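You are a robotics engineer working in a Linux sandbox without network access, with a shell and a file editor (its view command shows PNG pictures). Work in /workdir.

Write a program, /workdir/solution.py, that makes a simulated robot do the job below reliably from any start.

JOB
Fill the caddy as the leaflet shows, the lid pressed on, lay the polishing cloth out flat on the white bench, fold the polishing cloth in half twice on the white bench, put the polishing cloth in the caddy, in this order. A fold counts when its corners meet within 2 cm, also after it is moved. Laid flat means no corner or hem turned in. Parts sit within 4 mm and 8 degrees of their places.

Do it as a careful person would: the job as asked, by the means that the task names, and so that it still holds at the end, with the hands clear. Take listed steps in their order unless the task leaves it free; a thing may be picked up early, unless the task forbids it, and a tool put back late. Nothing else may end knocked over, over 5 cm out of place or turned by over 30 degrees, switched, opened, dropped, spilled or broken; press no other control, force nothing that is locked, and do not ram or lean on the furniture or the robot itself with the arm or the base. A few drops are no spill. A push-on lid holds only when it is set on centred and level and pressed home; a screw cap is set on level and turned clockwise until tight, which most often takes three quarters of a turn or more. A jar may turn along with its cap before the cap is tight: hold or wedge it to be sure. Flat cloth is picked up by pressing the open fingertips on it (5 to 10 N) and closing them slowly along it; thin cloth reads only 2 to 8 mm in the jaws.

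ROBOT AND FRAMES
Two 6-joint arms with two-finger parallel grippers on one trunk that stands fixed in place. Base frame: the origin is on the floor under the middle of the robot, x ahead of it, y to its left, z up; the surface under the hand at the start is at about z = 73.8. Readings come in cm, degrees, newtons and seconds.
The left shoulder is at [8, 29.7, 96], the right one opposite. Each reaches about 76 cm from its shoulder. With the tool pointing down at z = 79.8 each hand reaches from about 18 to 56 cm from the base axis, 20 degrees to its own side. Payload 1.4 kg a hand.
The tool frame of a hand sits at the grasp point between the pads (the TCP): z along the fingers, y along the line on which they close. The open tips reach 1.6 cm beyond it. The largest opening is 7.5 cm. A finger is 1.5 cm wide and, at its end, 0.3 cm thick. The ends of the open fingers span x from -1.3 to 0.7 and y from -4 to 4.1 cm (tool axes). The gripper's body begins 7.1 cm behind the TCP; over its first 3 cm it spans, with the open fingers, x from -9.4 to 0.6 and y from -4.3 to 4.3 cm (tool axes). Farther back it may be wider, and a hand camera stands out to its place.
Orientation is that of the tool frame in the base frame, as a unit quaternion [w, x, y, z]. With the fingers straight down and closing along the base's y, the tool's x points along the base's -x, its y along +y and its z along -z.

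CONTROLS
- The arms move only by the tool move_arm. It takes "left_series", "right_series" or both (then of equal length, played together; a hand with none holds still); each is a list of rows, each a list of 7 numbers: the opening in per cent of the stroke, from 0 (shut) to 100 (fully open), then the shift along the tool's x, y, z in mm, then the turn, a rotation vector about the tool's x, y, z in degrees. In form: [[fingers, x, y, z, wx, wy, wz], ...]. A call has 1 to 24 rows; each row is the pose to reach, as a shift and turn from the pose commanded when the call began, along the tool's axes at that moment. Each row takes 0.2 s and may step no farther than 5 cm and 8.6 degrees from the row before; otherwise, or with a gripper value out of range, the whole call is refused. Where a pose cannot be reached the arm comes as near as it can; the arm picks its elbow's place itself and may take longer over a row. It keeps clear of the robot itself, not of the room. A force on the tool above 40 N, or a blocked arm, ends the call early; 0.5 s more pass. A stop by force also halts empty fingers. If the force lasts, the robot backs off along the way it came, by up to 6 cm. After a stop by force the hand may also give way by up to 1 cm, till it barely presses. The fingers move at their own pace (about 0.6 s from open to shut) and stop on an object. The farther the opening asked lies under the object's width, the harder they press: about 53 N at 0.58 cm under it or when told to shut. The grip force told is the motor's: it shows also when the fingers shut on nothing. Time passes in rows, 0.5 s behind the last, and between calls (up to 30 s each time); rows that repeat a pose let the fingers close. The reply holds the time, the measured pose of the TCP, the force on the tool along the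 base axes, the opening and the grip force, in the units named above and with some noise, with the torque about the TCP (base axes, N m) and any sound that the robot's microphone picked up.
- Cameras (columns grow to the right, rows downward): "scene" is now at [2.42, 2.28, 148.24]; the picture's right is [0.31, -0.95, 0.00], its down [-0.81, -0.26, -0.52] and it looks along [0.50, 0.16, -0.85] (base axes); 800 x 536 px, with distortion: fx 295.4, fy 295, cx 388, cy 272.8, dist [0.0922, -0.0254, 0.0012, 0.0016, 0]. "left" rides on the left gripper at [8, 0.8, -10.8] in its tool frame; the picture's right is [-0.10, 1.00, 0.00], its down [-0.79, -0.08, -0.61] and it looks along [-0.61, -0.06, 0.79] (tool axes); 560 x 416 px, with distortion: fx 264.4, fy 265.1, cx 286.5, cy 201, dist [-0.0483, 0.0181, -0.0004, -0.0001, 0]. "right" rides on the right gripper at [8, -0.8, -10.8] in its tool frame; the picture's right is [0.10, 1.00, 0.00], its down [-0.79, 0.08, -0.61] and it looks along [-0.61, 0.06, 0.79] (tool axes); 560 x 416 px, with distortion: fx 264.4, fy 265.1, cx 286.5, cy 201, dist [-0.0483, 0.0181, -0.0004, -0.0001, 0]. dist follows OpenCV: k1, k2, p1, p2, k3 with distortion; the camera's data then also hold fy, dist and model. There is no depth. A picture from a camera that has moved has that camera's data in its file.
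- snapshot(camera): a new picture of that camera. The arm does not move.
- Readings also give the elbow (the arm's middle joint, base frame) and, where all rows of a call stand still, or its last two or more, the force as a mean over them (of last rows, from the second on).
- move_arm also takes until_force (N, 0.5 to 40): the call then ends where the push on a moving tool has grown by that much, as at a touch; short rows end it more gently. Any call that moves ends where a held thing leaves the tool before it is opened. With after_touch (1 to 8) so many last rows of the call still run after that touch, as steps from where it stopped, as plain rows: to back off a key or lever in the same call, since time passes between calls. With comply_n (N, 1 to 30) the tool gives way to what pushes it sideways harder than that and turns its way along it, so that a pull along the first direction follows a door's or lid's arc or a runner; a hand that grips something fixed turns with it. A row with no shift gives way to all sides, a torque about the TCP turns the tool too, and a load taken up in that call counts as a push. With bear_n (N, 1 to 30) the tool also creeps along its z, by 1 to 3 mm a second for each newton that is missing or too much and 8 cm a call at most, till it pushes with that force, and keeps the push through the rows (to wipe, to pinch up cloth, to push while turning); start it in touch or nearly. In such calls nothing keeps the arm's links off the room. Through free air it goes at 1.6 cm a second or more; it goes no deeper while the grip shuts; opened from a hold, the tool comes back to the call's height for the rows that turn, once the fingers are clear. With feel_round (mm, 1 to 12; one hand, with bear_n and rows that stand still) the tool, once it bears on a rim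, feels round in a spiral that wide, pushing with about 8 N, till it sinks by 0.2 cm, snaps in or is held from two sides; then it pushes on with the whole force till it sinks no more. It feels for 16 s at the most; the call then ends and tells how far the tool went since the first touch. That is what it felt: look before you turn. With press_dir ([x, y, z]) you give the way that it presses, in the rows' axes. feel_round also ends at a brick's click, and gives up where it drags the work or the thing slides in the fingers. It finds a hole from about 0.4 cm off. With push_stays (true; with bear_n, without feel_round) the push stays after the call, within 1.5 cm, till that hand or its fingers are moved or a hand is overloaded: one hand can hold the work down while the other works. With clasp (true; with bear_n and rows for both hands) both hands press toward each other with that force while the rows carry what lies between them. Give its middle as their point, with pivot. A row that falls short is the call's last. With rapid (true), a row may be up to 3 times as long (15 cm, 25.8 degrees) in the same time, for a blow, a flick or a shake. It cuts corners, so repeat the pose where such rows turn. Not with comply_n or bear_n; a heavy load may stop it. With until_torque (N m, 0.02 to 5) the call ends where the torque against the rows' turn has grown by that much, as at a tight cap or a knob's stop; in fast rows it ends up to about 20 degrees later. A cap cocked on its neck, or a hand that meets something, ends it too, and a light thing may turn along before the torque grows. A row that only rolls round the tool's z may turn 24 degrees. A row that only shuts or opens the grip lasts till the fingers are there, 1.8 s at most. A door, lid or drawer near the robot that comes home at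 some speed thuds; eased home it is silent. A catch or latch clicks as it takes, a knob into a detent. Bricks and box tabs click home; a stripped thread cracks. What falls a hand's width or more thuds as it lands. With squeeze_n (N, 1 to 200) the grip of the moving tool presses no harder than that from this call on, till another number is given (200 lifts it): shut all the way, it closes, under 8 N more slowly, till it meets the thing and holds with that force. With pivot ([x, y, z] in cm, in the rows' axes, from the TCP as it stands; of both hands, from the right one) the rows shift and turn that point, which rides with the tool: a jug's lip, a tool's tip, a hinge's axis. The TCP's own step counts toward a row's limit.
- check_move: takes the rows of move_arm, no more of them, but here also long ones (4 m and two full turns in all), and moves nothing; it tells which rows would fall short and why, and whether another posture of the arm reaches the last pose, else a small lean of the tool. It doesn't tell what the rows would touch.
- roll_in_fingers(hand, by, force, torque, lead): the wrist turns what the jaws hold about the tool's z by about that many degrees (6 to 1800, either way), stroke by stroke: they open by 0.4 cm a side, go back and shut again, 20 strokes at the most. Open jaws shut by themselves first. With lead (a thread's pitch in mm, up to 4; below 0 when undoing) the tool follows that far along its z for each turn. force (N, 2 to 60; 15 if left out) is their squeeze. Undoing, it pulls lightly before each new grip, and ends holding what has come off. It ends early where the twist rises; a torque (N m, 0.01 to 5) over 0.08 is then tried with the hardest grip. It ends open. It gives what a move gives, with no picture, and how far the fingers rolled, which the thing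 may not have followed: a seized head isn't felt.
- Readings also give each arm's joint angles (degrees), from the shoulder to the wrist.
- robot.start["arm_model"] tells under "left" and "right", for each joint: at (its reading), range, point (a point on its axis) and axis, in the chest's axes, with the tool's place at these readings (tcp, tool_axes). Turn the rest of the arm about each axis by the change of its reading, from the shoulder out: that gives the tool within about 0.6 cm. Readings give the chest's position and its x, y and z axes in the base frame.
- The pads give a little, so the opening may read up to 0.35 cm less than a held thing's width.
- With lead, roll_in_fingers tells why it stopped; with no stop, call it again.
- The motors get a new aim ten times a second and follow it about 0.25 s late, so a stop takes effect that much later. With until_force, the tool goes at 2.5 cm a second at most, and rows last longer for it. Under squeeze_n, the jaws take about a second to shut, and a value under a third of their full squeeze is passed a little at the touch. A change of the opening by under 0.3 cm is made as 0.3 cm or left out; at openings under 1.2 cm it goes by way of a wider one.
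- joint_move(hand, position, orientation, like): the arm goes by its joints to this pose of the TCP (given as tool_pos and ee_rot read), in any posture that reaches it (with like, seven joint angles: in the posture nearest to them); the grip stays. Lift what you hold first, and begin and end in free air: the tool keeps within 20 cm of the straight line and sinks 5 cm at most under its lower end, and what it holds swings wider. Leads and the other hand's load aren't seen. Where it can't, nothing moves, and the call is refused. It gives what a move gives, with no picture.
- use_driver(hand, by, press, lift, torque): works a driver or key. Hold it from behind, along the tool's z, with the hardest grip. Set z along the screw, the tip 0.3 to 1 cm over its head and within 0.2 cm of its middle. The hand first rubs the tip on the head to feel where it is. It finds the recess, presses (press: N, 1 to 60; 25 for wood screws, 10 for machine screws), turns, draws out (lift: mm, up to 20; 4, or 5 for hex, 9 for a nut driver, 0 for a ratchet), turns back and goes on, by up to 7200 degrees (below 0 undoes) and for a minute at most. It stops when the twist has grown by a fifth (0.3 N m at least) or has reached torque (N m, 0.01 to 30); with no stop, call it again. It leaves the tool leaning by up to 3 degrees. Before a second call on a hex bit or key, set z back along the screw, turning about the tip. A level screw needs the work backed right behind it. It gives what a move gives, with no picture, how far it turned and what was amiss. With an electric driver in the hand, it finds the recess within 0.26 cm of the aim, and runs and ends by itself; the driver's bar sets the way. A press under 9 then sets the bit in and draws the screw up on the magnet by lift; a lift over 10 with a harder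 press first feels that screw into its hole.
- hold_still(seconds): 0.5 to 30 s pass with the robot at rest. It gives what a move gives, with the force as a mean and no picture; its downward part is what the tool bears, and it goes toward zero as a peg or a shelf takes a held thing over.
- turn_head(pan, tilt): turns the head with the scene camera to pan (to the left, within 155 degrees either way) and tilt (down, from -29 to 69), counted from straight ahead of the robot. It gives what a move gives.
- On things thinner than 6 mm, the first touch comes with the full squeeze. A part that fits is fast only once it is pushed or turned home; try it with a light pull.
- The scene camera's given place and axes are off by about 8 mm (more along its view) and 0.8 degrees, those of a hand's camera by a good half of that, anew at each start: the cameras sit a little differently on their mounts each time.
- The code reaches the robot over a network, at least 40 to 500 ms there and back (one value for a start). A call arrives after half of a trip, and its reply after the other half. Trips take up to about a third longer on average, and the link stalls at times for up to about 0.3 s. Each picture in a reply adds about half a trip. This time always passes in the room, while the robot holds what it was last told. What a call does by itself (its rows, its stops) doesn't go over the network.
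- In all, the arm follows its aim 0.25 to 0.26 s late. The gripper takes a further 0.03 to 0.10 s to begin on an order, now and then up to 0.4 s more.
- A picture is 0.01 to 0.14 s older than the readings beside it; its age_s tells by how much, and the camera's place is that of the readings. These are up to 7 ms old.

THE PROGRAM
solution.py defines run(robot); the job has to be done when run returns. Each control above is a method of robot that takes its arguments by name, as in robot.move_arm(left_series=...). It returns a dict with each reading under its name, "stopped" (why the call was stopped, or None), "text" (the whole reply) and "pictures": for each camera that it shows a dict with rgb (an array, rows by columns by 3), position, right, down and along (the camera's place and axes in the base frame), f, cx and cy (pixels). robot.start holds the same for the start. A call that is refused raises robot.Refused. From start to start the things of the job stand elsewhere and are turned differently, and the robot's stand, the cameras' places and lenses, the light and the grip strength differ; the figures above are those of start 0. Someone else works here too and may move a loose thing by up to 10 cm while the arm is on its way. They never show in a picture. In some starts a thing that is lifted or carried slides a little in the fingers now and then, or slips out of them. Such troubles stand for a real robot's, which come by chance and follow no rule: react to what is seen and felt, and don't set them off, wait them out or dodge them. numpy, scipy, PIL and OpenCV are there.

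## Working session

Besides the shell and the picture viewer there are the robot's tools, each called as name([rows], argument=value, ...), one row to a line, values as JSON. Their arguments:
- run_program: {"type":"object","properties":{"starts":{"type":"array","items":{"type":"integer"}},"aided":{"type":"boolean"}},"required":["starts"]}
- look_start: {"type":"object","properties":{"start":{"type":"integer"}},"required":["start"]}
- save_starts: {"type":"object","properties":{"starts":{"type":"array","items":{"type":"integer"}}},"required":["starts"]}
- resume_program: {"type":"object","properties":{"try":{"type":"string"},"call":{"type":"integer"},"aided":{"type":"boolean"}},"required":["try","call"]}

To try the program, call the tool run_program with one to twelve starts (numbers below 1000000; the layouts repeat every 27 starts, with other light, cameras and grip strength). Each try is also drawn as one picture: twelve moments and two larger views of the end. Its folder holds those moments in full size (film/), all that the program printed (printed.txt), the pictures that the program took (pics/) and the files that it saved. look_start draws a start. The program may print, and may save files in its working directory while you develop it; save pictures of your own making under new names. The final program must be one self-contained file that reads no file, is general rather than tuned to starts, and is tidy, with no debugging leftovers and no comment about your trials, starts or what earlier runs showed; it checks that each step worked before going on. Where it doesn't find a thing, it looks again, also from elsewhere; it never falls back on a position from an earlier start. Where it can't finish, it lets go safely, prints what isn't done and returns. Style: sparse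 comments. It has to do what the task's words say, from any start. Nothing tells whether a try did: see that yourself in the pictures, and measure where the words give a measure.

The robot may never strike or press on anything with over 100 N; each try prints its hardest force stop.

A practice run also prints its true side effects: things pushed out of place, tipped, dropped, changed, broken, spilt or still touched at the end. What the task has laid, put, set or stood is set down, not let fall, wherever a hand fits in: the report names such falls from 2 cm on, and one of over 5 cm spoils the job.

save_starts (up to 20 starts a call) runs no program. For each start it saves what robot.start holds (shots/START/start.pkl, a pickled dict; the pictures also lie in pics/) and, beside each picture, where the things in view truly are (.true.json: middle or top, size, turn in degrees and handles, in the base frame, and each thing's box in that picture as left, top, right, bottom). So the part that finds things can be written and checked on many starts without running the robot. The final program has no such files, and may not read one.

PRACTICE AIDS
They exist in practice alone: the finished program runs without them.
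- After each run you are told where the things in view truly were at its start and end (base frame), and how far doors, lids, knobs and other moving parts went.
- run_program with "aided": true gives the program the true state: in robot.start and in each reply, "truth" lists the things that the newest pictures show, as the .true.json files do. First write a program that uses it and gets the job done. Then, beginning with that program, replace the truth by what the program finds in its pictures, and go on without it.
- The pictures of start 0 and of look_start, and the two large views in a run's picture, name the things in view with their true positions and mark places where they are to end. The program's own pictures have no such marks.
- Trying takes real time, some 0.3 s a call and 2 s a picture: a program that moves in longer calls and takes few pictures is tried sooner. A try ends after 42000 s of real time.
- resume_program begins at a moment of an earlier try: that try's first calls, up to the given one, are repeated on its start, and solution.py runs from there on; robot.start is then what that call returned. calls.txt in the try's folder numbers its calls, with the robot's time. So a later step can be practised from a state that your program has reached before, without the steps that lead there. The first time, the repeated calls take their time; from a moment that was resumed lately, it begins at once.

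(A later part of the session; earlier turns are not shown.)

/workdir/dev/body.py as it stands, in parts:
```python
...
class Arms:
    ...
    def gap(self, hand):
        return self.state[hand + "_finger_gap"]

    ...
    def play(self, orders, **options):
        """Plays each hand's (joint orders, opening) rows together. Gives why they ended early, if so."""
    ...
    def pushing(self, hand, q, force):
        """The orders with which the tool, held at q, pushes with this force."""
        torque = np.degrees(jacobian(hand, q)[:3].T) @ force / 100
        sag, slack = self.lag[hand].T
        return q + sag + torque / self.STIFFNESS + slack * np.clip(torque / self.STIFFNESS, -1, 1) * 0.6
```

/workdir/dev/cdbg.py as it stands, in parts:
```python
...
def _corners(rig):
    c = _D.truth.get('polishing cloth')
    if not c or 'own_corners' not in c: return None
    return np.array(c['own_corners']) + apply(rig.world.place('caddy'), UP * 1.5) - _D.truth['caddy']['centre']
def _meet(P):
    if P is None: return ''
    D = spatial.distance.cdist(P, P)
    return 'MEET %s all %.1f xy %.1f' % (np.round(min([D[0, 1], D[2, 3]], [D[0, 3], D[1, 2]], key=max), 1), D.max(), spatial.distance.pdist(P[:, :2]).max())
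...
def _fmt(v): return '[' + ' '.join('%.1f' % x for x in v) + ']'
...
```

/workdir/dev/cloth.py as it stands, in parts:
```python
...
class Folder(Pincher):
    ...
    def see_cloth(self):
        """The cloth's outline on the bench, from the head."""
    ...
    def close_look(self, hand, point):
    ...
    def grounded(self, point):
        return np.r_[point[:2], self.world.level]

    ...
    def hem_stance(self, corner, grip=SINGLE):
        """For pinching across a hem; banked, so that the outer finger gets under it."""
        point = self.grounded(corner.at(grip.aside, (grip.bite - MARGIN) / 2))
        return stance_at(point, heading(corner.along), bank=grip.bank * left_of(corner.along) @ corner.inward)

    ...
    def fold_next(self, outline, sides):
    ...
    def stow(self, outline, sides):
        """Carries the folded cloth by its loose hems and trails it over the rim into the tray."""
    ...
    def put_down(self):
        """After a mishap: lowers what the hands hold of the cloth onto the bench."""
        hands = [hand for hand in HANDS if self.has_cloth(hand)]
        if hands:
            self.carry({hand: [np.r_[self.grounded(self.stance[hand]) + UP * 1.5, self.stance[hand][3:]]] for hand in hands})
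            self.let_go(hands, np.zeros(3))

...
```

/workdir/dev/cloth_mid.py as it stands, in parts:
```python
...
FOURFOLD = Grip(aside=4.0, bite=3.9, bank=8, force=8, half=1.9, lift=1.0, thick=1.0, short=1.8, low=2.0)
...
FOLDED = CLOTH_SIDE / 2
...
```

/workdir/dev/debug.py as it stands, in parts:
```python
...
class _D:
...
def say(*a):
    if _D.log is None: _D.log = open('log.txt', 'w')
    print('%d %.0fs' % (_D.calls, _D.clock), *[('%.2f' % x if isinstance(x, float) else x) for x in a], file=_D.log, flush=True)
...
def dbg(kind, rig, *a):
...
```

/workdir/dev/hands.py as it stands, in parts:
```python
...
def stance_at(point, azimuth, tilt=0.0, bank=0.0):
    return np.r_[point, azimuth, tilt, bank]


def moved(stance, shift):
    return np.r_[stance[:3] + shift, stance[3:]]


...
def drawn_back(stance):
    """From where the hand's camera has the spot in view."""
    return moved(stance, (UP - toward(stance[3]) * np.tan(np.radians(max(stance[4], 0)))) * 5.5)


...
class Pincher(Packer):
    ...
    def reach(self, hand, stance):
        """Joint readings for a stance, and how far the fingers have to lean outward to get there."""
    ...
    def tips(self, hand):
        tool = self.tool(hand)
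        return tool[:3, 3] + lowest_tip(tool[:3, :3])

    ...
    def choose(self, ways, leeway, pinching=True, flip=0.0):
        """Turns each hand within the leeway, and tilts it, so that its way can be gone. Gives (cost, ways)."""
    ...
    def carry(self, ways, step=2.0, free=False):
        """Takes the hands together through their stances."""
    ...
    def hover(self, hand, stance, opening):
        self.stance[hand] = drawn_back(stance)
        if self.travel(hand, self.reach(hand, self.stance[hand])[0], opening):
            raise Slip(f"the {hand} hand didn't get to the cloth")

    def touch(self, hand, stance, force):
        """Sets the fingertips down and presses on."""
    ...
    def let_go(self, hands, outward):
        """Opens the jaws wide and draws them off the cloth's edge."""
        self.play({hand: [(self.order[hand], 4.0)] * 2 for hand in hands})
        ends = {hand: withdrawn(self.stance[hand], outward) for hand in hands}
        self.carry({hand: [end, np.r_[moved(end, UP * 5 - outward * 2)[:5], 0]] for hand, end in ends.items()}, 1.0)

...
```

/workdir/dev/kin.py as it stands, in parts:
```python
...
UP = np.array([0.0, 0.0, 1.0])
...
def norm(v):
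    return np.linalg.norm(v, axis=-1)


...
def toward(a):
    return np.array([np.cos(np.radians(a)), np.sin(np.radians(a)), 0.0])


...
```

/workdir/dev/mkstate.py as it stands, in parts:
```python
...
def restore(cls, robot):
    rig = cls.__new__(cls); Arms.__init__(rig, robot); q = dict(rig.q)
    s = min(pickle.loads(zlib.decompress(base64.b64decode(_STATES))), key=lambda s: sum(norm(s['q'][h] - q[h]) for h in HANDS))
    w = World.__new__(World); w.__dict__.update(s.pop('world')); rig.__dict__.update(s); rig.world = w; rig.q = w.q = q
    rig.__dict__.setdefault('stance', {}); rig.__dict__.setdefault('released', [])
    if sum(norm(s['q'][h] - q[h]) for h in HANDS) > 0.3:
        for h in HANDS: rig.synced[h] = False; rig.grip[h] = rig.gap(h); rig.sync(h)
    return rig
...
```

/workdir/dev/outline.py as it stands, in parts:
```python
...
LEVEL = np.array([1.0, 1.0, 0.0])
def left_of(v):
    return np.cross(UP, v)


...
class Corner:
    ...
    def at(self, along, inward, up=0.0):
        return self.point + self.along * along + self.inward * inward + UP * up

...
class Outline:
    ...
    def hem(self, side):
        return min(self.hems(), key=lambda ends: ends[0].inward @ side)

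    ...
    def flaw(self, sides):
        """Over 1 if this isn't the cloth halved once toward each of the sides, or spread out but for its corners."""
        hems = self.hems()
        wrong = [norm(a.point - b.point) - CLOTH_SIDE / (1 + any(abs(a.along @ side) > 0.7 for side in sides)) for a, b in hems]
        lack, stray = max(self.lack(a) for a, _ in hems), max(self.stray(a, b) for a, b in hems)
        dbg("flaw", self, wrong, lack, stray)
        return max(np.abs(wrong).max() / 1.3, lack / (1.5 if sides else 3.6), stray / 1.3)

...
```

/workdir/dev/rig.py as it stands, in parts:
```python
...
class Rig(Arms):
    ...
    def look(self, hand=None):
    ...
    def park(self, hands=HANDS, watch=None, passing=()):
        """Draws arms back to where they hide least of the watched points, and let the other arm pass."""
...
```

```bash
cd /workdir/dev && cat mkstate.py c6.py build.py; cat debug.py | cut -c1-220; ls ../runs/070_start5{4,5,7,9}/state_s* ../runs/070_start{62,77}/state_s*
```

```text
import sys,pickle,base64,zlib,glob,numpy as np
# mkstate run:start:stage ...  -> dev/state.py
S=[]
for a in sys.argv[1:]:
    n,s,st=a.split(':');d=glob.glob(f'/workdir/runs/{int(n):03d}_start{s}*')[0]
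    S.append(pickle.load(open(f'{d}/state_{st}.pkl','rb')))
open('/workdir/dev/state.py','w').write('''

import pickle, base64, zlib
_STATES = %r
def restore(cls, robot):
    rig = cls.__new__(cls); Arms.__init__(rig, robot); q = dict(rig.q)
    s = min(pickle.loads(zlib.decompress(base64.b64decode(_STATES))), key=lambda s: sum(norm(s['q'][h] - q[h]) for h in HANDS))
    w = World.__new__(World); w.__dict__.update(s.pop('world')); rig.__dict__.update(s); rig.world = w; rig.q = w.q = q
    rig.__dict__.setdefault('stance', {}); rig.__dict__.setdefault('released', [])
    if sum(norm(s['q'][h] - q[h]) for h in HANDS) > 0.3:
        for h in HANDS: rig.synced[h] = False; rig.grip[h] = rig.gap(h); rig.sync(h)
    return rig
''' % base64.b64encode(zlib.compress(pickle.dumps(S))))

def run(robot):
    rig = restore(Folder, robot); rig.sides = []; rig.stale = 0; rig.creased = np.zeros(3)
    rig.lay_flat(rig.see_cloth(), False)
MAXN = 7; DOWN = 1
import sys,re,os
mods=['kin','view','shapes','body','world','find','rig','parts']+[m for m in ('outline','hands','cloth') if os.path.exists(f'/workdir/dev/{m}.py')]
final=sys.argv[1]=='final'
src=''.join(open(f'/workdir/dev/{m}.py').read() for m in mods+(['job'] if final else sys.argv[1:]+['cdbg','debug']))
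if final: src=re.sub(r'(?m)^ *dbg\(.*\n','',src)
compile(src,'solution.py','exec')
open('/workdir/solution.py','w').write(src);print(src.count('\n'),'lines')


import time as _time, pickle as _pickle, os as _os, traceback as _tb
np.set_printoptions(precision=2, suppress=True, linewidth=200)
_N = {'tin':'beeswax tin','lid':'tin lid','brush':'round wax brush','flask':'small oil flask','cork':'cork block','stand':'brush stand','caddy':'caddy','cloth':'polishing cloth'}
class _D:
    log = None; calls = 0; truth = {}; clock = 0; replies = []; last = {}; notes = []; mates = {}
class Spy:
    def __init__(self, robot):
        self.r = robot; self.start = robot.start; self.Refused = robot.Refused; self.note(robot.start, 'start', {})
    def note(self, r, name, k):
        t = r.get('truth')
        for x in ((t['things'] if isinstance(t, dict) else t) if t else []):
            _D.truth[x['name'] + ('_top' if 'top' in x else '')] = x
        _D.clock = r.get('clock', _D.clock); _D.last = r
        slim = {a: b for a, b in r.items() if a not in ('pictures', 'text')}
        slim['pictures'] = {c: {a: b for a, b in p.items() if a != 'rgb'} for c, p in r.get('pictures', {}).items()}
        _D.replies.append((name, k, slim))
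        odd = {a: b for a, b in slim.items() if b and not a.startswith(('left_', 'right_', 'chest', 'head', 'clock', 'truth', 'pictures', 'arm_model')) and 'joints allow' not in a and 'stops so far' not in a}
        if odd and _D.calls > getattr(_D, 'quiet', 0): _D.quiet = _D.calls + 6 * ('stopped' not in odd); say('  !', str(odd).replace(' hand out of reach, approached as far as the arm can', '')[:110])
    def __getattr__(self, name):
        def f(**k):
            if _time.time() - _D.t0 > globals().get('LIMIT', 3000): raise KeyError('time')
            r = getattr(self.r, name)(**k); _D.calls += 1; self.note(r, name, k); return r
        return f
def say(*a):
    if _D.log is None: _D.log = open('log.txt', 'w')
    print('%d %.0fs' % (_D.calls, _D.clock), *[('%.2f' % x if isinstance(x, float) else x) for x in a], file=_D.log, flush=True)
def _err(rig, name):
    t = _D.truth.get(_N.get(name))
    if t is None or name not in rig.world.on: return ''
    return 'err %s' % (apply(rig.world.place(name), UP * SHAPES[name].height / 2) - t['centre'])
def dbg(kind, rig, *a):
    if kind == 'follow':
        paths, why = a
        say('    follow', *['%s n%d %s' % (h[0], len(p), rig.q[h] - p[-1][0]) for h, p in paths.items()], why or '')
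    elif kind == 'look':
        a[0].n = _D.calls; _D.view = a[0]
        _D.replies[-1][2]['view'] = dict(T=a[0].T, white=getattr(a[0], 'white', None), q=dict(rig.q), bench=rig.bench if 'bench' in rig.world.slot else None, tools={h: rig.tool(h) for h in HANDS}, gaps={h: rig.gap(h) for
    elif kind == 'observe':
        view, name, support = a
        say('   obs', view.hand, name, float(support), _err(rig, name))
        if support < 0.62:
            im = view.rgb.copy(); im[~view.clear] //= 2
            for p in np.round(edge_pixels(view, SHAPES[name], inv(view.T) @ rig.world.place(name))[1]).astype(int): im[p[1]:p[1] + 2, p[0]:p[0] + 2] = (255, 0, 255)
            cv2.imwrite('o%03d_%s.jpg' % (view.n, name), im[:, :, ::-1])
    elif kind == 'track': say('  track', a[0].hand, a[1], float(a[2]), a[3] is not None and a[3][:3, 3], a[3] is not None and a[3][2, 2] < .9 and 'LYING')
    elif kind == 'route': say('   route', a[0], a[1], float(a[2]), a[3])
    elif kind == 'plan':
        b = a[1]; say('PLAN', a[0], float(b[0]), *((b[1], b[2].tilt, b[2].azimuth, b[3], b[4] is not None and b[4][:3, 3]) if len(b) > 2 else a[2:]))
    elif kind == 'at': say('  at', a[1], (rig.tool(a[0]) - a[2])[:3, 3], rig.state[a[0] + '_wrist_force'])
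    elif kind == 'align': say('  align', *a)
    elif kind == 'say': say('  ', a[1], rig.tool(a[0])[:3, 3], rig.gap(a[0]), rig.state[a[0] + '_wrist_force'])
    elif kind == 'slip': say('SLIP', a[0]); _D.notes.append('%d:%s' % (_D.calls, a[0]))
    elif kind == 'stage':
        say('STAGE', *a); _D.notes.append('%s@%d' % (a[0], _D.calls))
        _pickle.dump({k: v.__dict__ if k == 'world' else v for k, v in rig.__dict__.items() if k not in ('robot', 'state')}, open('state_%s.pkl' % a[0], 'wb'))
    elif kind == 'image': cv2.imwrite('c%03d_%s.jpg' % (_D.calls, a[0]), a[1][:, :, ::-1])
    elif 'dbg_' + kind in globals(): globals()['dbg_' + kind](rig, *a)
    else: say(kind, *a)
_run = run
def run(robot):
    t = _D.t0 = _time.time()
    try:
        _run(Spy(robot))
    except Exception:
        say(_tb.format_exc()); print(_tb.format_exc().splitlines()[-1])
    print(' '.join(_D.notes)[-400:], 'real %.0fs' % (_time.time() - t))
    _pickle.dump(_D.replies, open('replies.pkl', 'wb'))
../runs/070_start54/state_s245.pkl
../runs/070_start54/state_s421.pkl
../runs/070_start54/state_s434.pkl
../runs/070_start54/state_s469.pkl
../runs/070_start54/state_s494.pkl
../runs/070_start54/state_s636.pkl
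../runs/070_start54/state_s648.pkl
../runs/070_start55/state_s135.pkl
../runs/070_start55/state_s278.pkl
../runs/070_start55/state_s290.pkl
../runs/070_start55/state_s321.pkl
../runs/070_start55/state_s339.pkl
../runs/070_start55/state_s363.pkl
../runs/070_start55/state_s607.pkl
../runs/070_start55/state_s619.pkl
../runs/070_start55/state_s650.pkl
../runs/070_start57/state_s161.pkl
../runs/070_start57/state_s274.pkl
../runs/070_start57/state_s293.pkl
../runs/070_start57/state_s325.pkl
../runs/070_start57/state_s350.pkl
../runs/070_start57/state_s367.pkl
../runs/070_start57/state_s385.pkl
../runs/070_start59/state_s163.pkl
../runs/070_start59/state_s309.pkl
../runs/070_start59/state_s320.pkl
../runs/070_start59/state_s351.pkl
../runs/070_start59/state_s378.pkl
../runs/070_start62/state_s136.pkl
../runs/070_start62/state_s226.pkl
../runs/070_start62/state_s237.pkl
../runs/070_start62/state_s269.pkl
../runs/070_start62/state_s295.pkl
../runs/070_start77/state_s181.pkl
../runs/070_start77/state_s295.pkl
../runs/070_start77/state_s306.pkl
../runs/070_start77/state_s338.pkl
../runs/070_start77/state_s366.pkl
```

```bash
cd /workdir/dev && cat > c7.py <<'EOF'

def run(robot):
    rig = restore(Folder, robot); sides = rig.sides
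    for _ in range(6):
        outline = rig.see_cloth()
        if sides and outline.flaw(sides) > 2.5: break
        try:
            if len(sides) == 2:
                rig.stow(outline, sides); break
            rig.fold_next(outline, sides)
        except Slip as slip:
            dbg("slip", rig, slip); rig.put_down()
    rig.park(); dbg("end", rig)
MAXN = 7; DOWN = 1; LIMIT = 1500
EOF
python mkstate.py 70:55:s290 70:57:s293 70:62:s237 70:77:s306 70:59:s320 70:54:s434 && python build.py state c7
```

```text
2798 lines
```

resume_program(try="070_start62", call=237, aided=true)

```text
start 62: the program ran to its end; ended at 788 s after 161 calls; force stops 0; side effects: none; picture: runs/072_start62/film.png
truly, at the start (base frame, cm): caddy middle [43.3, -35.8, 74.8], turned 95.0 degrees; beeswax tin middle [40.4, -9.2, 75.5], turned -154.0 degrees; round wax brush middle [62.6, -11.0, 78.8], turned -18.0 degrees; small oil flask middle [43.5, -20.6, 77.4], turned 171.0 degrees; cork block middle [62.1, 7.3, 75.7], turned 7.0 degrees; tin lid middle [54.2, 1.4, 73.8], turned 74.0 degrees; polishing cloth middle [45.7, 29.8, 75.3], its own corners [[49.3, 26.7, 73.4], [53.8, 34.4, 76.4], [46.0, 34.9, 74.5], [32.7, 26.7, 73.4]], 24% lying open; white bench top [60.1, -1.3, 73.3], turned -88.0 degrees; caddy top [47.2, -35.4, 73.9], turned 95.0 degrees; brush stand middle [53.6, -14.5, 74.5], turned -88.0 degrees
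truly, at the end (base frame, cm): caddy middle [43.2, -35.6, 74.8], turned 96.0 degrees; beeswax tin middle [33.2, -43.7, 76.1], turned 151.0 degrees; round wax brush middle [32.6, -38.6, 79.4], turned -82.0 degrees; small oil flask middle [32.3, -34.2, 78.0], turned -143.0 degrees; cork block middle [31.6, -28.7, 76.3], turned -83.0 degrees; tin lid middle [33.2, -43.7, 78.0], turned 11.0 degrees; polishing cloth middle [45.8, -35.8, 74.5], its own corners [[39.3, -27.7, 74.4], [40.0, -27.5, 75.0], [39.8, -29.2, 74.0], [42.7, -30.7, 74.2]], 26% lying open; white bench top [60.1, -1.3, 73.3], turned -88.0 degrees; caddy top [47.2, -35.1, 73.9], turned 96.0 degrees
a99 F51 F49 G26 133:a layer of the cloth stayed behind G26 MEET [0.9 3.3] all 4.5 xy 4.5 real 802s
```

resume_program(try="070_start57", call=293, aided=true)

```text
start 57: the program ran to its end; ended at 790 s after 106 calls; force stops 0; side effects: none; picture: runs/073_start57/film.png
truly, at the start (base frame, cm): caddy middle [38.9, -30.1, 74.6], turned -96.0 degrees; beeswax tin middle [38.7, -8.6, 75.3], turned 177.0 degrees; round wax brush middle [37.3, -0.1, 78.6], turned -103.0 degrees; small oil flask middle [54.3, -4.5, 77.3], turned -39.0 degrees; cork block middle [45.6, -13.1, 75.5], turned -171.0 degrees; tin lid middle [63.9, 1.7, 73.7], turned 84.0 degrees; polishing cloth middle [48.8, 32.1, 75.3], its own corners [[54.7, 28.9, 73.2], [58.0, 35.3, 74.1], [48.8, 36.9, 77.4], [39.2, 24.1, 73.3]], 19% lying open; white bench top [60.6, -2.1, 73.1], turned -96.0 degrees; caddy top [34.9, -29.7, 73.7], turned -96.0 degrees; brush stand middle [52.3, -14.2, 74.3], turned -96.0 degrees
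truly, at the end (base frame, cm): caddy middle [38.9, -30.1, 74.6], turned -96.0 degrees; beeswax tin middle [50.5, -24.1, 75.9], turned 169.0 degrees; round wax brush middle [49.8, -29.1, 79.2], turned -140.0 degrees; small oil flask middle [49.4, -33.6, 77.9], turned -14.0 degrees; cork block middle [48.8, -38.9, 76.1], turned 84.0 degrees; tin lid middle [50.5, -24.1, 77.8], turned 78.0 degrees; polishing cloth middle [40.7, 11.6, 73.9], its own corners [[33.8, 0.8, 73.2], [33.6, 5.8, 73.2], [38.6, 4.9, 73.3], [31.1, 16.0, 73.8]], 33% lying open; white bench top [60.6, -2.1, 73.1], turned -96.0 degrees; caddy top [34.9, -29.7, 73.7], turned -96.0 degrees
a98 F52 F51 G33 MEET [ 5.  13.4] all 15.4 xy 15.4 real 552s
```

```bash
cd /workdir; ls -la --time-style=full-iso runs/07[23]*/log.txt
```

```text
-rw-r--r-- 1 agent agent 13269 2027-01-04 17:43:11.956535808 +0000 runs/072_start62/log.txt
-rw-r--r-- 1 agent agent  9199 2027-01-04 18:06:51.020595662 +0000 runs/073_start57/log.txt
```

```bash
cd /workdir; grep -v 'follow\|route\| obs \|touch\|STAGE' runs/072_start62/log.txt | cut -c1-200
```

```text
3 444s CLOTH 0 area 0.99 flaw 0.35 [-0.3 -0.5  0.  -0.4] 1.10 0.30 open 0.97 [0.8 0.1 0.3 1.6] 
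3 444s   lay 8.10 l [ 7 24]>[19 28] roll -73>-72 tilt 0 bank 0 lean 0 r [ 6 48]>[19 51] roll 42>59 tilt 12 bank 0 lean 0
6 456s   corner [-0.3  0.4] seen-true [-0.2  0.5  0. ]
7 456s   corner [-0.  -0.4] seen-true [-0.1 -0.2 -0.2]
15 469s   ! {'stopped': 'stopped in row 1 (left hand): the held thing left the tool; the commanded pose is now the measure
18 473s   pinch l 1.6/8 0.20 [-91.   0.   4.] r 1.5/3 0.20 [89. 12. -4.]
22 477s   DOWN l z 8.0 0.20 1[-2.7 -0.2  8.5] 
23 477s   DOWN r z 8.0 0.20 2[-2.5  0.2  9.1] 
24 482s   lay -4.94 l [-1 28]>[12 28] roll -55>-68 tilt 12 bank 40 lean 0 r [-1 51]>[12 51] roll 39>54 tilt 0 bank -50 lean 0
29 498s   corner [ 1.2 -4.6] seen-true [ 0.2  0.1 -0.2]
30 498s   corner [-0.6 -4. ] seen-true [-0.1 -0.2 -0.1]
32 501s   corner [0.2 0.4] seen-true [ 0.4  0.5 -0.2]
33 501s   corner [-0.1 -0.2] seen-true [-0.3 -0.3 -0.1]
36 505s   DOWN l z 1.9 0.20 0[-2.7 -1.7  0.3] 1[-2.1  0.7  2.8] MEET [3.5 3.7] all 28.7 xy 28.7
37 505s   DOWN r z 1.9 0.20 2[-2.1 -0.4  3.6] 3[-2.7 -1.6  0.1] MEET [3.5 3.7] all 28.7 xy 28.7
40 510s   DOWN l z 8.6 4.00 0[-2.3  0.2  0.1] 1[-2.   1.   1.1] MEET [1.3 1.1] all 29.5 xy 29.5
41 510s   DOWN r z 9.0 4.00 2[-2.8  0.5  0.8] 3[-2.3 -0.2  0.1] MEET [1.3 1.1] all 29.5 xy 29.5
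44 518s CLOTH 1 area 0.51 flaw 0.44 [ 0.2  0.3 -0.2 -0.3] 0.70 0.20 open 0.50 [0.1 1.1 0.8 0.1] MEET [1.3 1.1] all 29.5 xy 29.5
44 518s   lay inf
44 518s   lay 10.13 l [12 32]>[12 39] roll -42>43 tilt 24 bank 0 lean 0 r [18 50]>[30 39] roll -38>35 tilt 24 bank 0 lean 12
60 582s CLOTH 1 area 0.49 flaw 0.96 [ 0.1  0.  -1.2 -0.1] 1.00 0.30 open 0.50 [0.2 1.  0.9 0.1] MEET [1.1 1.2] all 29.6 xy 29.6
60 582s   lay 9.66 l [11 31]>[19 35] roll -89>-63 tilt 35 bank 0 lean 0 r [ 7 40]>[19 45] roll 12>52 tilt 46 bank 0 lean 0
60 582s   lay 9.86 l [13 38]>[10 38] roll -5>5 tilt 12 bank 0 lean 0 r [30 44]>[28 42] roll 13>17 tilt 24 bank 0 lean 1
63 621s   corner [-0.1  0. ] seen-true [-13.8   0.1  -0.9]
64 621s   corner [ 0.8 -0.2] seen-true [-0.3 -0.1 -0.9]
72 635s   ! {'stopped': 'stopped in row 5 (left hand): the held thing left the tool; the commanded pose is now the measure
75 640s   pinch l 1.9/0 1.20 [-115.   35.    6.] r 1.7/0 0.24 [65. 46. -6.]
81 645s   corner [ 1.3 -1.2] seen-true [-12.8  -1.8  -0.9]
88 656s   pinch l 1.8/0 0.20 [-115.   35.    6.]
90 658s   DOWN l z 8.0 0.20 1[10.8  0.1  8.9] 
91 658s   DOWN r z 7.7 0.24 0[-2.9 -1.8  8. ] 1[-2.6 -0.4  8.9] MEET [1.7 1.2] all 23.0 xy 21.8
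94 663s   lay -4.42 l [-1 35]>[12 35] roll -42>-58 tilt 46 bank 40 lean 0 r [-1 44]>[12 44] roll 44>59 tilt 46 bank -50 lean 0
99 680s   corner [ 0.4 -2.4] seen-true [-12.5   0.9  -1.2]
100 680s   corner [ 1.7 -3.9] seen-true [ 1.2 -0.6 -1.2]
102 683s   corner [-0.6 -1.2] seen-true [-13.1  -1.6  -1.2]
103 683s   corner [-2.6  0.5] seen-true [ 0.2 -0.5 -0.1]
106 687s   DOWN l z 2.7 0.18 1[10.9 -0.8  2.7] 3[10.4 -2.1  0.7] MEET [1.8 1.6] all 2.7 xy 1.5
107 687s   DOWN r z 2.2 0.24 0[-2.5 -1.5  1. ] 1[-2.  -1.2  2.7] 2[-2.6 -1.7  0.1] 3[-1.3 -2.4  0.7] MEET [1.8 1.6] all 2.7 xy 1.5
110 691s   DOWN l z 9.0 3.98 
111 691s   DOWN r z 9.2 4.04 0[-2.9  0.4  0.9] 1[-2.2 -0.   1.9] 2[-2.7 -0.   0.1] 3[-1.6 -0.7  0.6] MEET [1.3 1.4] all 1.9 xy 1.7
114 699s CLOTH 2 area 0.26 flaw 0.60 [ 0.8  0.2  0.2 -0.1] 0.90 0.10 open 0.26 [0.9 1.9 0.1 0.6] MEET [1.3 1.4] all 1.9 xy 1.7
114 699s   lay 0.02 r [ 9 43]>[17 77] roll 42>6 tilt 0 bank -50 lean 0
116 708s   corner [-0.  -0.3] seen-true [ 0.  -0.9  0. ]
122 717s   ! {'stopped': 'stopped in row 2 (right hand): the held thing left the tool; the commanded pose is now the measur
125 721s   pinch r 2.3/5 0.36 [91.  0. -8.]
129 724s   DOWN r z 7.0 0.36 0[-4.6 -1.9  7. ] 1[-3.5 -0.3  8.4] 2[-4.8 -6.1  0.1] 3[-1.2 -2.3  5.5] MEET [2.4 7.5] all 10.2 xy 5.9
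133 731s SLIP a layer of the cloth stayed behind
135 735s CLOTH 2 area 0.26 flaw 0.35 [-0.2  0.3  0.4 -0.1] 0.50 0.20 open 0.26 [1.5 1.9 0.1 0.2] MEET [1.  3.4] all 3.9 xy 3.7
135 735s   lay 0.02 r [10 44]>[17 77] roll 50>6 tilt 0 bank -50 lean 0
137 744s   corner [ 0.1 -1. ] seen-true [ 0.2 -0.4 -1.4]
145 757s   pinch r 1.8/4 0.44 [97.  0. -8.]
147 759s   DOWN r z 6.8 0.44 0[-3.3 -0.4  9. ] 1[-2.4 -0.3  9.6] 2[-3.5 -1.3  6.6] 3[-0.5 -0.4  5.7] MEET [1.1 3.2] all 4.3 xy 3.0
153 771s   DOWN r z 22.5 0.44 0[ 0.2 -4.9 23.9] 1[-0.6 -4.2 24.8] 2[ 1.5 -4.4 21.7] 3[ 0.2 -1.4 21.4] MEET [1.4 3.2] all 4.5 xy 3.5
156 780s   DOWN r z 2.6 0.44 0[ 1.8 -4.2  4.1] 1[ 2.  -3.5  5.1] 2[ 1.6 -3.6  1.2] 3[-0.4 -1.2  1.8] MEET [1.3 3.2] all 4.7 xy 3.8
159 784s   DOWN r z 9.4 4.04 0[ 1.1 -4.   1.1] 1[ 1.2 -3.2  1.7] 2[-0.5 -3.6  0.7] 3[-2.3 -1.   0.9] MEET [0.9 3.3] all 4.5 xy 4.5
161 788s END MEET [0.9 3.3] all 4.5 xy 4.5
```

```bash
cd /workdir; grep -v 'follow\|route\| obs \|touch\|STAGE' runs/073_start57/log.txt | cut -c1-200; cat dev/sh.py
```

```text
3 535s CLOTH 0 area 0.98 flaw 0.58 [-0.4 -0.8 -0.1 -0.3] 0.60 0.30 open 0.97 [0.1 0.1 0.3 1.4] 
3 535s   lay 8.12 l [ 6 27]>[17 28] roll -80>-82 tilt 12 bank 0 lean 0 r [ 5 51]>[17 51] roll 33>47 tilt 0 bank 0 lean 0
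6 547s   corner [ 0.2 -0.4] seen-true [ 0.2 -0.1 -0. ]
7 547s   corner [0.3 0. ] seen-true [ 0.3  0.1 -0. ]
14 559s   ! {'stopped': 'stopped in row 5 (left hand): the held thing left the tool; the commanded pose is now the measure
17 564s   pinch l 1.4/0 0.25 [-97.  12.   4.] r 1.3/0 0.21 [83.  0. -4.]
21 567s   DOWN l z 7.9 0.25 1[-1.5 -0.7  9.7] 
22 567s   DOWN r z 7.9 0.21 0[-1.7 -0.5  8.8] 
23 572s   lay -5.17 l [-3 28]>[11 28] roll -73>-80 tilt 24 bank 40 lean 0 r [-3 51]>[11 51] roll 22>40 tilt -12 bank -50 lean 0
28 588s   corner [ 0.  -2.1] seen-true [ 2.3 -0.1 -0.9]
29 588s   corner [ 2.6 -4.2] seen-true [ 0.4 -0.2 -0.1]
31 591s   corner [-2.1 -0.2] seen-true [ 0.1 -0.  -0.9]
32 591s   corner [-0.   0.1] seen-true [ 0.4 -0.1 -0. ]
33 594s   ! {'right': "row 8 (row 8: the arm would meet the robot's body; short by 0.6 cm and 1.0 degrees)"}
35 595s   DOWN l z 1.7 0.25 1[-2.1 -1.1  2.4] 2[-3.1 -2.6  1. ] MEET [2.8 2.3] all 29.2 xy 29.2
36 595s   DOWN r z 2.2 0.21 0[-2.1 -0.8  2.7] 3[-2.8 -1.6  0.1] MEET [2.8 2.3] all 29.2 xy 29.2
39 597s   DOWN l z 2.6 4.05 1[-2.5 -1.2  1. ] 2[-3.1 -2.5  0.7] MEET [1.  1.5] all 29.4 xy 29.4
40 597s   DOWN r z 2.6 4.00 0[-2.  -1.6  0.6] 3[-2.8 -2.   0.1] MEET [1.  1.5] all 29.4 xy 29.4
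48 624s CLOTH 1 area 0.52 flaw 0.42 [ 0.3  0.5  0.2 -0.2] 0.60 0.20 open 0.52 [0.7 1.  0.7 0.1] MEET [1.2 1.5] all 29.7 xy 29.7
48 624s   lay inf
48 624s   lay 10.52 l [12 28]>[11 37] roll -36>38 tilt 12 bank 0 lean 0 r [17 47]>[29 41] roll -35>32 tilt 24 bank 0 lean 5
62 686s CLOTH 1 area 0.51 flaw 0.59 [-0.8  0.3  0.3  0.4] 0.60 0.20 open 0.51 [0.7 0.9 0.7 0.1] MEET [1.1 1.4] all 29.1 xy 29.1
62 686s   lay 10.07 l [11 28]>[17 34] roll 65>107 tilt -35 bank 0 lean 0 r [ 5 36]>[17 45] roll -9>42 tilt 24 bank 0 lean 0
62 686s   lay 10.28 l [12 36]>[10 38] roll -12>12 tilt 24 bank 0 lean 0 r [28 44]>[28 41] roll -9>9 tilt 24 bank 0 lean 3
66 726s   corner [ 0.9 -0.4] seen-true [-13.1  -0.6  -0.8]
67 726s   corner [ 0.8 -0.4] seen-true [ 0.8  0.  -0.6]
78 743s   pinch l 1.8/5 0.27 [ 50. -35.  -6.] r 1.8/3 0.21 [50. 24. -6.]
80 745s   DOWN l z 7.9 0.27 1[ 9.8 -0.2  6.9] 
81 745s   DOWN r z 7.6 0.21 1[ 0.1 -0.3  6.9] 2[-1.4 -3.1  5.9] MEET [1.  3.3] all 23.2 xy 22.5
84 750s   lay -4.13 l [-3 35]>[11 35] roll 111>99 tilt -24 bank -50 lean 0 r [-3 44]>[11 44] roll 31>47 tilt 46 bank -40 lean 0
89 766s   corner [-3.6 -4.2] seen-true [-4.5  1.7 -1.1]
90 766s   corner [ 0.7 -2. ] seen-true [ 2.4 -0.6 -0.1]
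92 769s   corner [ 0.  -1.4] seen-true [-4.1  1.1 -1.1]
93 769s   corner [-1.6  0.4] seen-true [ 0.8 -0.2 -0.1]
96 772s   DOWN l z 2.3 0.27 1[ 9.5 -1.4  1.4] 3[-1.2 -3.   1.1] MEET [ 5.6 13.3] all 15.5 xy 15.4
97 772s   DOWN r z 2.2 0.21 0[-4.9 -1.6  0.1] 1[ 0.5 -0.2  1.4] 2[-0.4  3.2  0.2] 3[10.3 -4.5  1.1] MEET [ 5.7 13.3] all 15.5 xy 15.4
100 777s   DOWN l z 9.1 3.96 1[ 9.4 -1.4  0.1] 3[-1.1 -1.3  0.7] MEET [ 5.  13.4] all 15.4 xy 15.4
101 777s   DOWN r z 9.1 4.00 0[-4.4  0.3  0.1] 1[ 0.6 -0.   0.1] 2[-0.1  5.   0.2] 3[10.8 -2.8  0.7] MEET [ 5.  13.4] all 15.4 xy 15.4
104 785s CLOTH 2 area 0.33 flaw 4.89 open 0.33  MEET [ 5.  13.4] all 15.4 xy 15.4
106 790s END MEET [ 5.  13.4] all 15.4 xy 15.4
from lib import *
# sh.py cols scale run:start:call,call ...
ims=[]
for a in sys.argv[3:]:
    n,s,c=a.split(':');d=run_dir(n,s)
    for k in c.split(','):
        if '-' in k and k[0].isdigit():
            lo,hi=map(int,k.split('-'));ks=[x for x in looks(d) if lo<=x<=hi]
        elif k.isdigit(): ks=[int(k)]
        else:
            ims+=[label(cv2.imread(f)[:,:,::-1],os.path.basename(f)[:-4]) for f in sorted(glob.glob(f'{d}/{k}*.jpg'))];continue
        for x in ks:
            im=get_view(d,x).rgb
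            if im.shape[1]==800: im=im[20:436,120:680]
            ims.append(label(im,f'{s}:{x}'))
montage(ims,int(sys.argv[1]),scale=float(sys.argv[2]))
```

```bash
cd /workdir/dev; python sh.py 4 0.8 72:62:63,64,90,91,99,100,102,103,106,107,110,111
```

```text
(no output)
```

View /workdir/v/a.png

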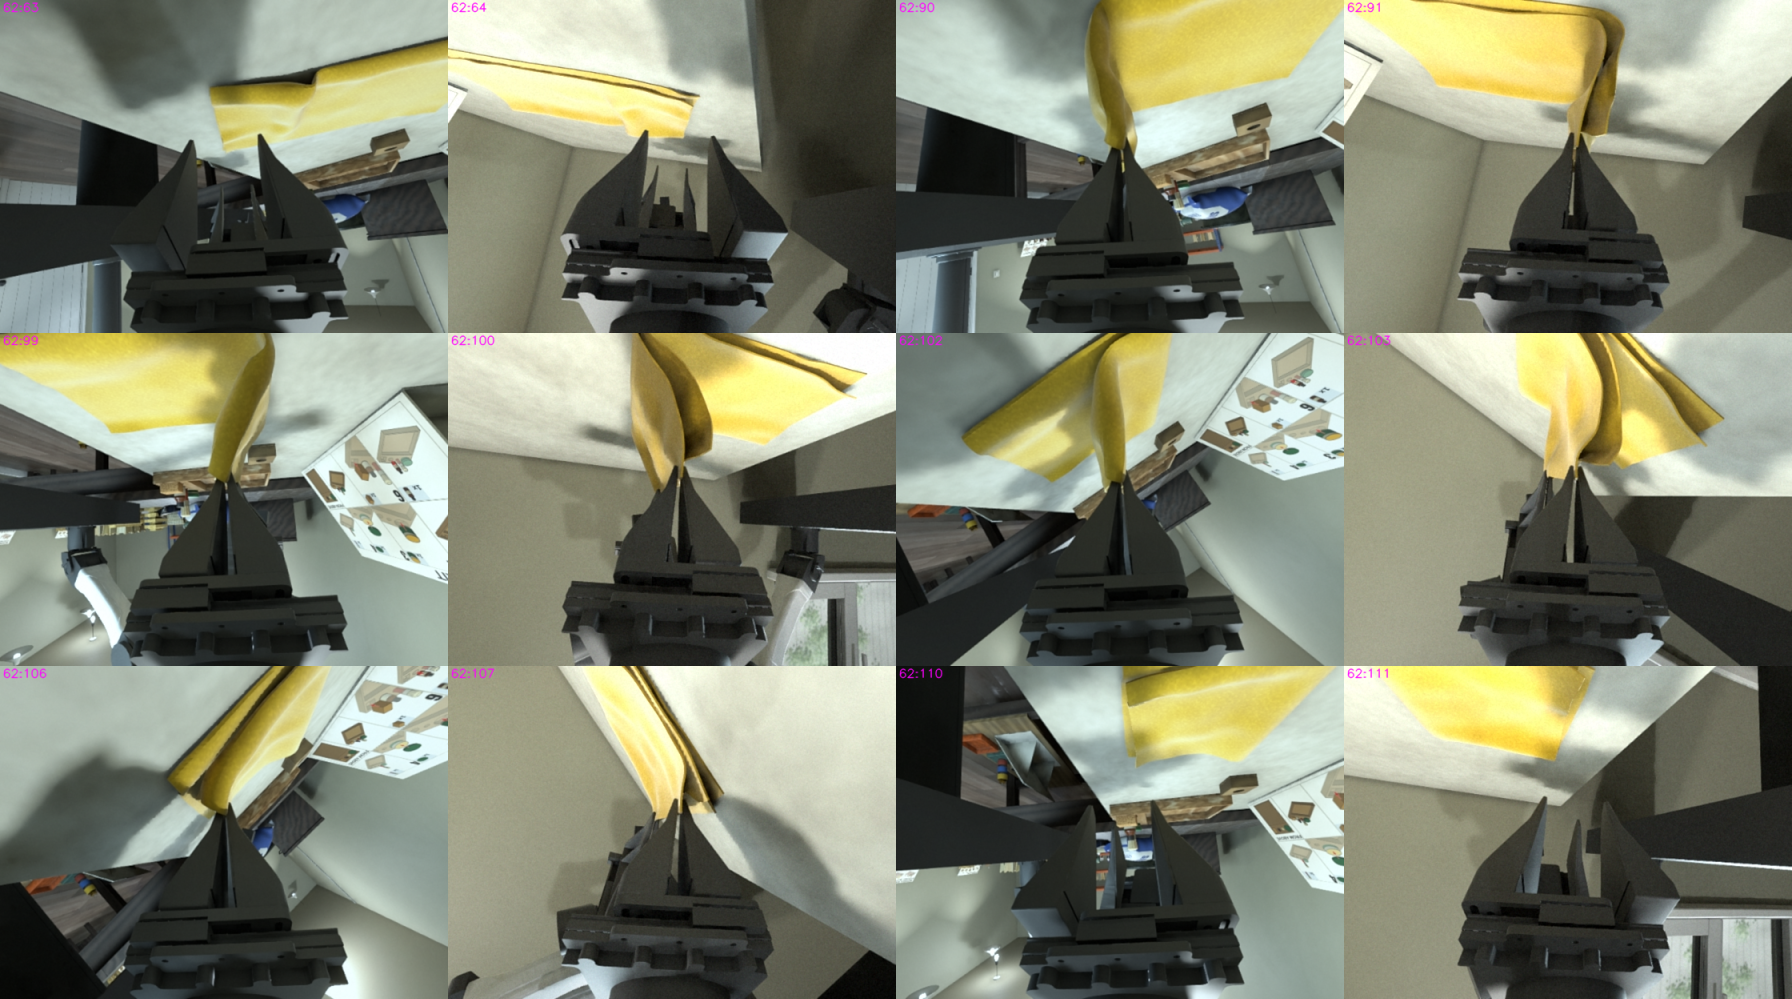

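```bash
cd /workdir/dev; sed -n '349,353p' ../runs/072_start62/calls.txt | cut -c1-100; cat > e20.py <<'EOF'

def outer(corner, base, x, z, gap, bank):
    b = np.radians(bank)
    p = corner.at(ASIDE, x + gap / 2 * np.cos(b)); p[2] = base[2] + z + gap / 2 * np.sin(b)
    return stance_at(p, base[3], base[4], bank * np.sign(left_of(toward(base[3])) @ corner.inward))
def tell(rig, hand, corner, tag):
    v = rig.look(hand); cv2.imwrite('m%03d.jpg' % _D.calls, v.rgb[60:300, 120:440, ::-1]); P = _corners(rig); A = np.array([corner.along, corner.inward, UP])
    say('T', tag, '%.2f' % rig.gap(hand), 'tip', _fmt(A @ (rig.tips(hand) - rig.grounded(corner.point))), *[_fmt(A @ (p - rig.grounded(corner.point))) for p in P if norm((p - corner.point) * LEVEL) < 12], _meet(P))
def run(robot):
    rig = restore(Folder, robot); sides = rig.sides; hand = 'right'
    outline = rig.see_cloth()
    corner = max(outline.hem(sides[1]), key=lambda end: end.point @ sides[0])
    start = rig.hem_stance(corner, FOURFOLD._replace(bank=50))
    cost, ways = rig.choose({hand: [start]}, 1, flip=0.5); dbg('lay', rig, cost, ways)
    base = ways[hand][0]; base[4] = TILT
    rig.hover(hand, outer(corner, base, *PATH[0][:3], 8), PATH[0][2])
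    corner = rig.close_look(hand, corner.point).corner(corner, FOLDED)
    rig.carry({hand: [drawn_back(outer(corner, base, *PATH[0][:4]))]})
    rig.touch(hand, outer(corner, base, *PATH[0][:4]), PATH[0][4]); tell(rig, hand, corner, 'touch')
    for a, b in zip(PATH, PATH[1:]):
        rows = [(rig.pushing(hand, rig.reach(hand, outer(corner, base, *p[:4]))[0], -UP * p[4] + corner.inward * p[4] * 0.6 * (b[0] > a[0])), p[2]) for p in np.linspace(a, b, 8)[1:]]
        rig.play({hand: rows}, squeeze_n=7); tell(rig, hand, corner, b)
    s = rig.stance[hand] = outer(corner, base, *b[:4])
    rig.carry({hand: [moved(s, UP * 4 + corner.inward * 1.5)]}, 1.0); tell(rig, hand, corner, 'up')
    rig.carry({hand: [moved(s, UP * 0.6)]}, 1.0); rig.let_go([hand], -corner.inward); tell(rig, hand, corner, 'off')
ASIDE = 3; TILT = 0
PATH = [(-1.2, 0, 3.8, 58, 4), (0.7, 0, 3.8, 58, 4), (2.6, 0, 3.8, 58, 4), (2.6, 0.2, 0, 58, 0)]
EOF
python mkstate.py 72:62:s114 && python build.py state e20
```

```text
349 695.5 s move_arm
350 699.0 s move_arm
351 699.2 s snapshot
352 707.6 s move_arm
353 707.8 s snapshot
2811 lines
```

resume_program(try="072_start62", call=351, aided=true)

```text
start 62: the program ran to its end; ended at 722 s after 23 calls; force stops 0; side effects: none; picture: runs/074_start62/film.png
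truly, at the start (base frame, cm): caddy middle [43.3, -35.8, 74.8], turned 95.0 degrees; beeswax tin middle [40.4, -9.2, 75.5], turned -154.0 degrees; round wax brush middle [62.6, -11.0, 78.8], turned -18.0 degrees; small oil flask middle [43.5, -20.6, 77.4], turned 171.0 degrees; cork block middle [62.1, 7.3, 75.7], turned 7.0 degrees; tin lid middle [54.2, 1.4, 73.8], turned 74.0 degrees; polishing cloth middle [45.7, 29.8, 75.3], its own corners [[49.3, 26.7, 73.4], [53.8, 34.4, 76.4], [46.0, 34.9, 74.5], [32.7, 26.7, 73.4]], 24% lying open; white bench top [60.1, -1.3, 73.3], turned -88.0 degrees; caddy top [47.2, -35.4, 73.9], turned 95.0 degrees; brush stand middle [53.6, -14.5, 74.5], turned -88.0 degrees
truly, at the end (base frame, cm): caddy middle [43.3, -35.8, 74.8], turned 95.0 degrees; beeswax tin middle [33.1, -43.9, 76.1], turned 151.0 degrees; round wax brush middle [32.6, -38.7, 79.4], turned -82.0 degrees; small oil flask middle [32.3, -34.3, 78.0], turned -144.0 degrees; cork block middle [31.7, -28.9, 76.3], turned -84.0 degrees; tin lid middle [33.1, -43.9, 78.0], turned 10.0 degrees; polishing cloth middle [40.0, 6.5, 73.8], its own corners [[34.0, -1.1, 74.2], [33.5, -0.5, 75.2], [33.6, -1.0, 73.4], [32.7, 0.0, 73.9]], 26% lying open; white bench top [60.1, -1.3, 73.3], turned -88.0 degrees; caddy top [47.2, -35.4, 73.9], turned 95.0 degrees; brush stand middle [53.6, -14.5, 74.5], turned -88.0 degrees
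G26 real 19s
```

```bash
cd /workdir/dev; cat > ll <<'EOF'
#!/bin/bash
d=$(ls -d /workdir/runs/* | tail -1); grep -v 'follow\|route\| obs \|s touch\|STAGE' $d/log.txt | cut -c1-${1:-190}
n=$(basename $d); python sh.py ${2:-6} ${3:-0.9} ${n%%_*}:${n##*start}:m 2>/dev/null
EOF
chmod +x ll; ./ll
```

```text
3 701s CLOTH 2 area 0.26 flaw 0.61 [ 0.8  0.2  0.2 -0.1] 0.90 0.10 open 0.26 [0.9 1.9 0.1 0.6] MEET [1.3 1.4] all 1.9 xy 1.7
3 701s   lay 2.50 r [ 9 43]>[ 9 43] roll 42>42 tilt 0 bank -40 lean 0
7 710s   ! {'right': "row 2 (row 2: the arm would meet the robot's body; short by 0.8 cm and 1.0 degrees)"}
11 713s T touch 3.76 tip [2.8 -0.3 6.2] [-0.2 1.3 0.9] [0.4 0.8 1.9] [-0.1 0.9 0.1] [0.9 0.0 0.6] MEET [1.3 1.4] all 1.9 xy 1.7
13 714s T (0.7, 0, 3.8, 58, 4) 3.76 tip [2.8 -0.3 6.2] [-0.2 1.3 0.9] [0.4 0.8 1.9] [-0.1 0.9 0.1] [0.9 0.0 0.6] MEET [1.3 1.4] all 1.9 xy 1.7
14 715s   ! {'right': "row 1 (row 1: the arm would meet the robot's body; short by 3.3 cm and 1.0 degrees)"}
15 715s T (2.6, 0, 3.8, 58, 4) 3.76 tip [2.8 -0.3 6.2] [-0.2 1.3 0.9] [0.4 0.8 1.9] [-0.1 0.9 0.1] [0.9 0.0 0.6] MEET [1.3 1.4] all 1.9 xy 1.7
17 717s T (2.6, 0.2, 0, 58, 0) 3.16 tip [2.8 -0.3 6.1] [-0.2 1.3 0.9] [0.4 0.8 1.9] [-0.1 0.9 0.1] [0.9 0.0 0.6] MEET [1.3 1.4] all 1.9 xy 1.7
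19 718s T up 1.56 tip [3.0 -0.2 6.2] [-0.2 1.3 0.9] [0.4 0.8 1.9] [-0.1 0.9 0.1] [0.9 0.0 0.6] MEET [1.3 1.4] all 1.9 xy 1.7
22 722s   ! {'right': "row 1 (row 1: the arm would meet the robot's body; short by 2.9 cm and 2.0 degrees)"}
23 722s T off 4.00 tip [3.0 -0.2 6.2] [-0.2 1.3 0.9] [0.4 0.8 1.9] [-0.1 0.9 0.1] [0.9 0.0 0.6] MEET [1.3 1.4] all 1.9 xy 1.7
```

View /workdir/v/a.png

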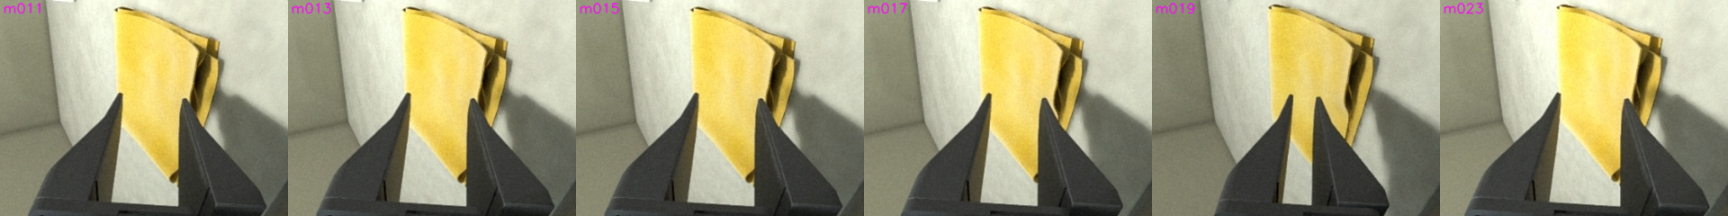

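```bash
cd /workdir/dev; sed -i 's/corner = max(outline.hem(sides\[1\]), key=lambda end: end.point @ sides\[0\])/corner = max(outline.hem(sides[0]), key=lambda end: end.point @ sides[1])/' e20.py; python build.py state e20
```

```text
2811 lines
```

resume_program(try="072_start62", call=351, aided=true)

```text
start 62: the program ran to its end; ended at 730 s after 23 calls; force stops 0; side effects: none; picture: runs/075_start62/film.png
truly, at the start (base frame, cm): caddy middle [43.3, -35.8, 74.8], turned 95.0 degrees; beeswax tin middle [40.4, -9.2, 75.5], turned -154.0 degrees; round wax brush middle [62.6, -11.0, 78.8], turned -18.0 degrees; small oil flask middle [43.5, -20.6, 77.4], turned 171.0 degrees; cork block middle [62.1, 7.3, 75.7], turned 7.0 degrees; tin lid middle [54.2, 1.4, 73.8], turned 74.0 degrees; polishing cloth middle [45.7, 29.8, 75.3], its own corners [[49.3, 26.7, 73.4], [53.8, 34.4, 76.4], [46.0, 34.9, 74.5], [32.7, 26.7, 73.4]], 24% lying open; white bench top [60.1, -1.3, 73.3], turned -88.0 degrees; caddy top [47.2, -35.4, 73.9], turned 95.0 degrees; brush stand middle [53.6, -14.5, 74.5], turned -88.0 degrees
truly, at the end (base frame, cm): caddy middle [43.3, -35.8, 74.8], turned 95.0 degrees; round wax brush middle [32.6, -38.7, 79.4], turned -82.0 degrees; cork block middle [31.7, -28.9, 76.3], turned -84.0 degrees; tin lid middle [33.1, -43.9, 78.0], turned 10.0 degrees; polishing cloth middle [39.4, 5.4, 73.8], its own corners [[34.0, -2.7, 74.4], [33.2, -2.0, 74.7], [33.1, -2.2, 73.4], [32.3, -1.1, 73.9]], 27% lying open; white bench top [60.1, -1.3, 73.3], turned -88.0 degrees; caddy top [47.2, -35.4, 73.9], turned 95.0 degrees; brush stand middle [53.6, -14.5, 74.5], turned -88.0 degrees; leaflet middle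 [77.6, -17.3, 86.6], turned -88.0 degrees
G26 real 56s
```

```bash
cd /workdir/dev; ./ll
```

```text
3 701s CLOTH 2 area 0.26 flaw 0.60 [ 0.8  0.3  0.2 -0.1] 0.90 0.10 open 0.26 [0.9 1.9 0.1 0.6] MEET [1.3 1.4] all 1.9 xy 1.7
3 701s   lay 2.27 r [12 46]>[12 46] roll -42>-42 tilt 0 bank 40 lean 0
11 715s T touch 3.72 tip [3.0 -0.1 2.1] [0.8 -0.2 0.9] [0.4 0.4 1.9] [0.4 -0.1 0.1] [-0.4 1.0 0.6] MEET [1.3 1.4] all 1.9 xy 1.7
13 717s T (0.7, 0, 3.8, 58, 4) 3.72 tip [3.2 1.0 2.2] [0.9 -0.3 1.0] [0.5 0.4 1.9] [0.5 0.0 0.1] [-0.3 1.1 0.7] MEET [1.2 1.5] all 1.9 xy 1.8
15 719s T (2.6, 0, 3.8, 58, 4) 3.72 tip [3.6 2.9 2.2] [1.4 1.1 0.8] [0.6 1.9 1.6] [0.8 1.8 0.1] [-0.0 2.7 0.6] MEET [1.4 1.3] all 2.1 xy 2.1
17 722s T (2.6, 0.2, 0, 58, 0) 1.32 tip [3.4 2.7 1.3] [1.2 1.6 1.0] [0.5 2.5 1.8] [0.8 2.3 0.1] [-0.2 3.4 0.6] MEET [1.4 1.5] all 2.3 xy 2.3
19 724s T up 1.32 tip [3.0 4.1 3.9] [0.7 2.9 3.4] [-0.1 3.7 3.6] [-0.0 2.8 0.1] [-0.6 4.2 1.2] MEET [1.1 1.9] all 3.6 xy 1.8
23 730s T off 4.02 tip [2.9 0.7 7.8] [0.7 -1.8 1.1] [-0.0 -1.1 1.4] [-0.1 -1.2 0.1] [-0.9 -0.1 0.6] MEET [1.1 1.4] all 2.4 xy 2.3
```

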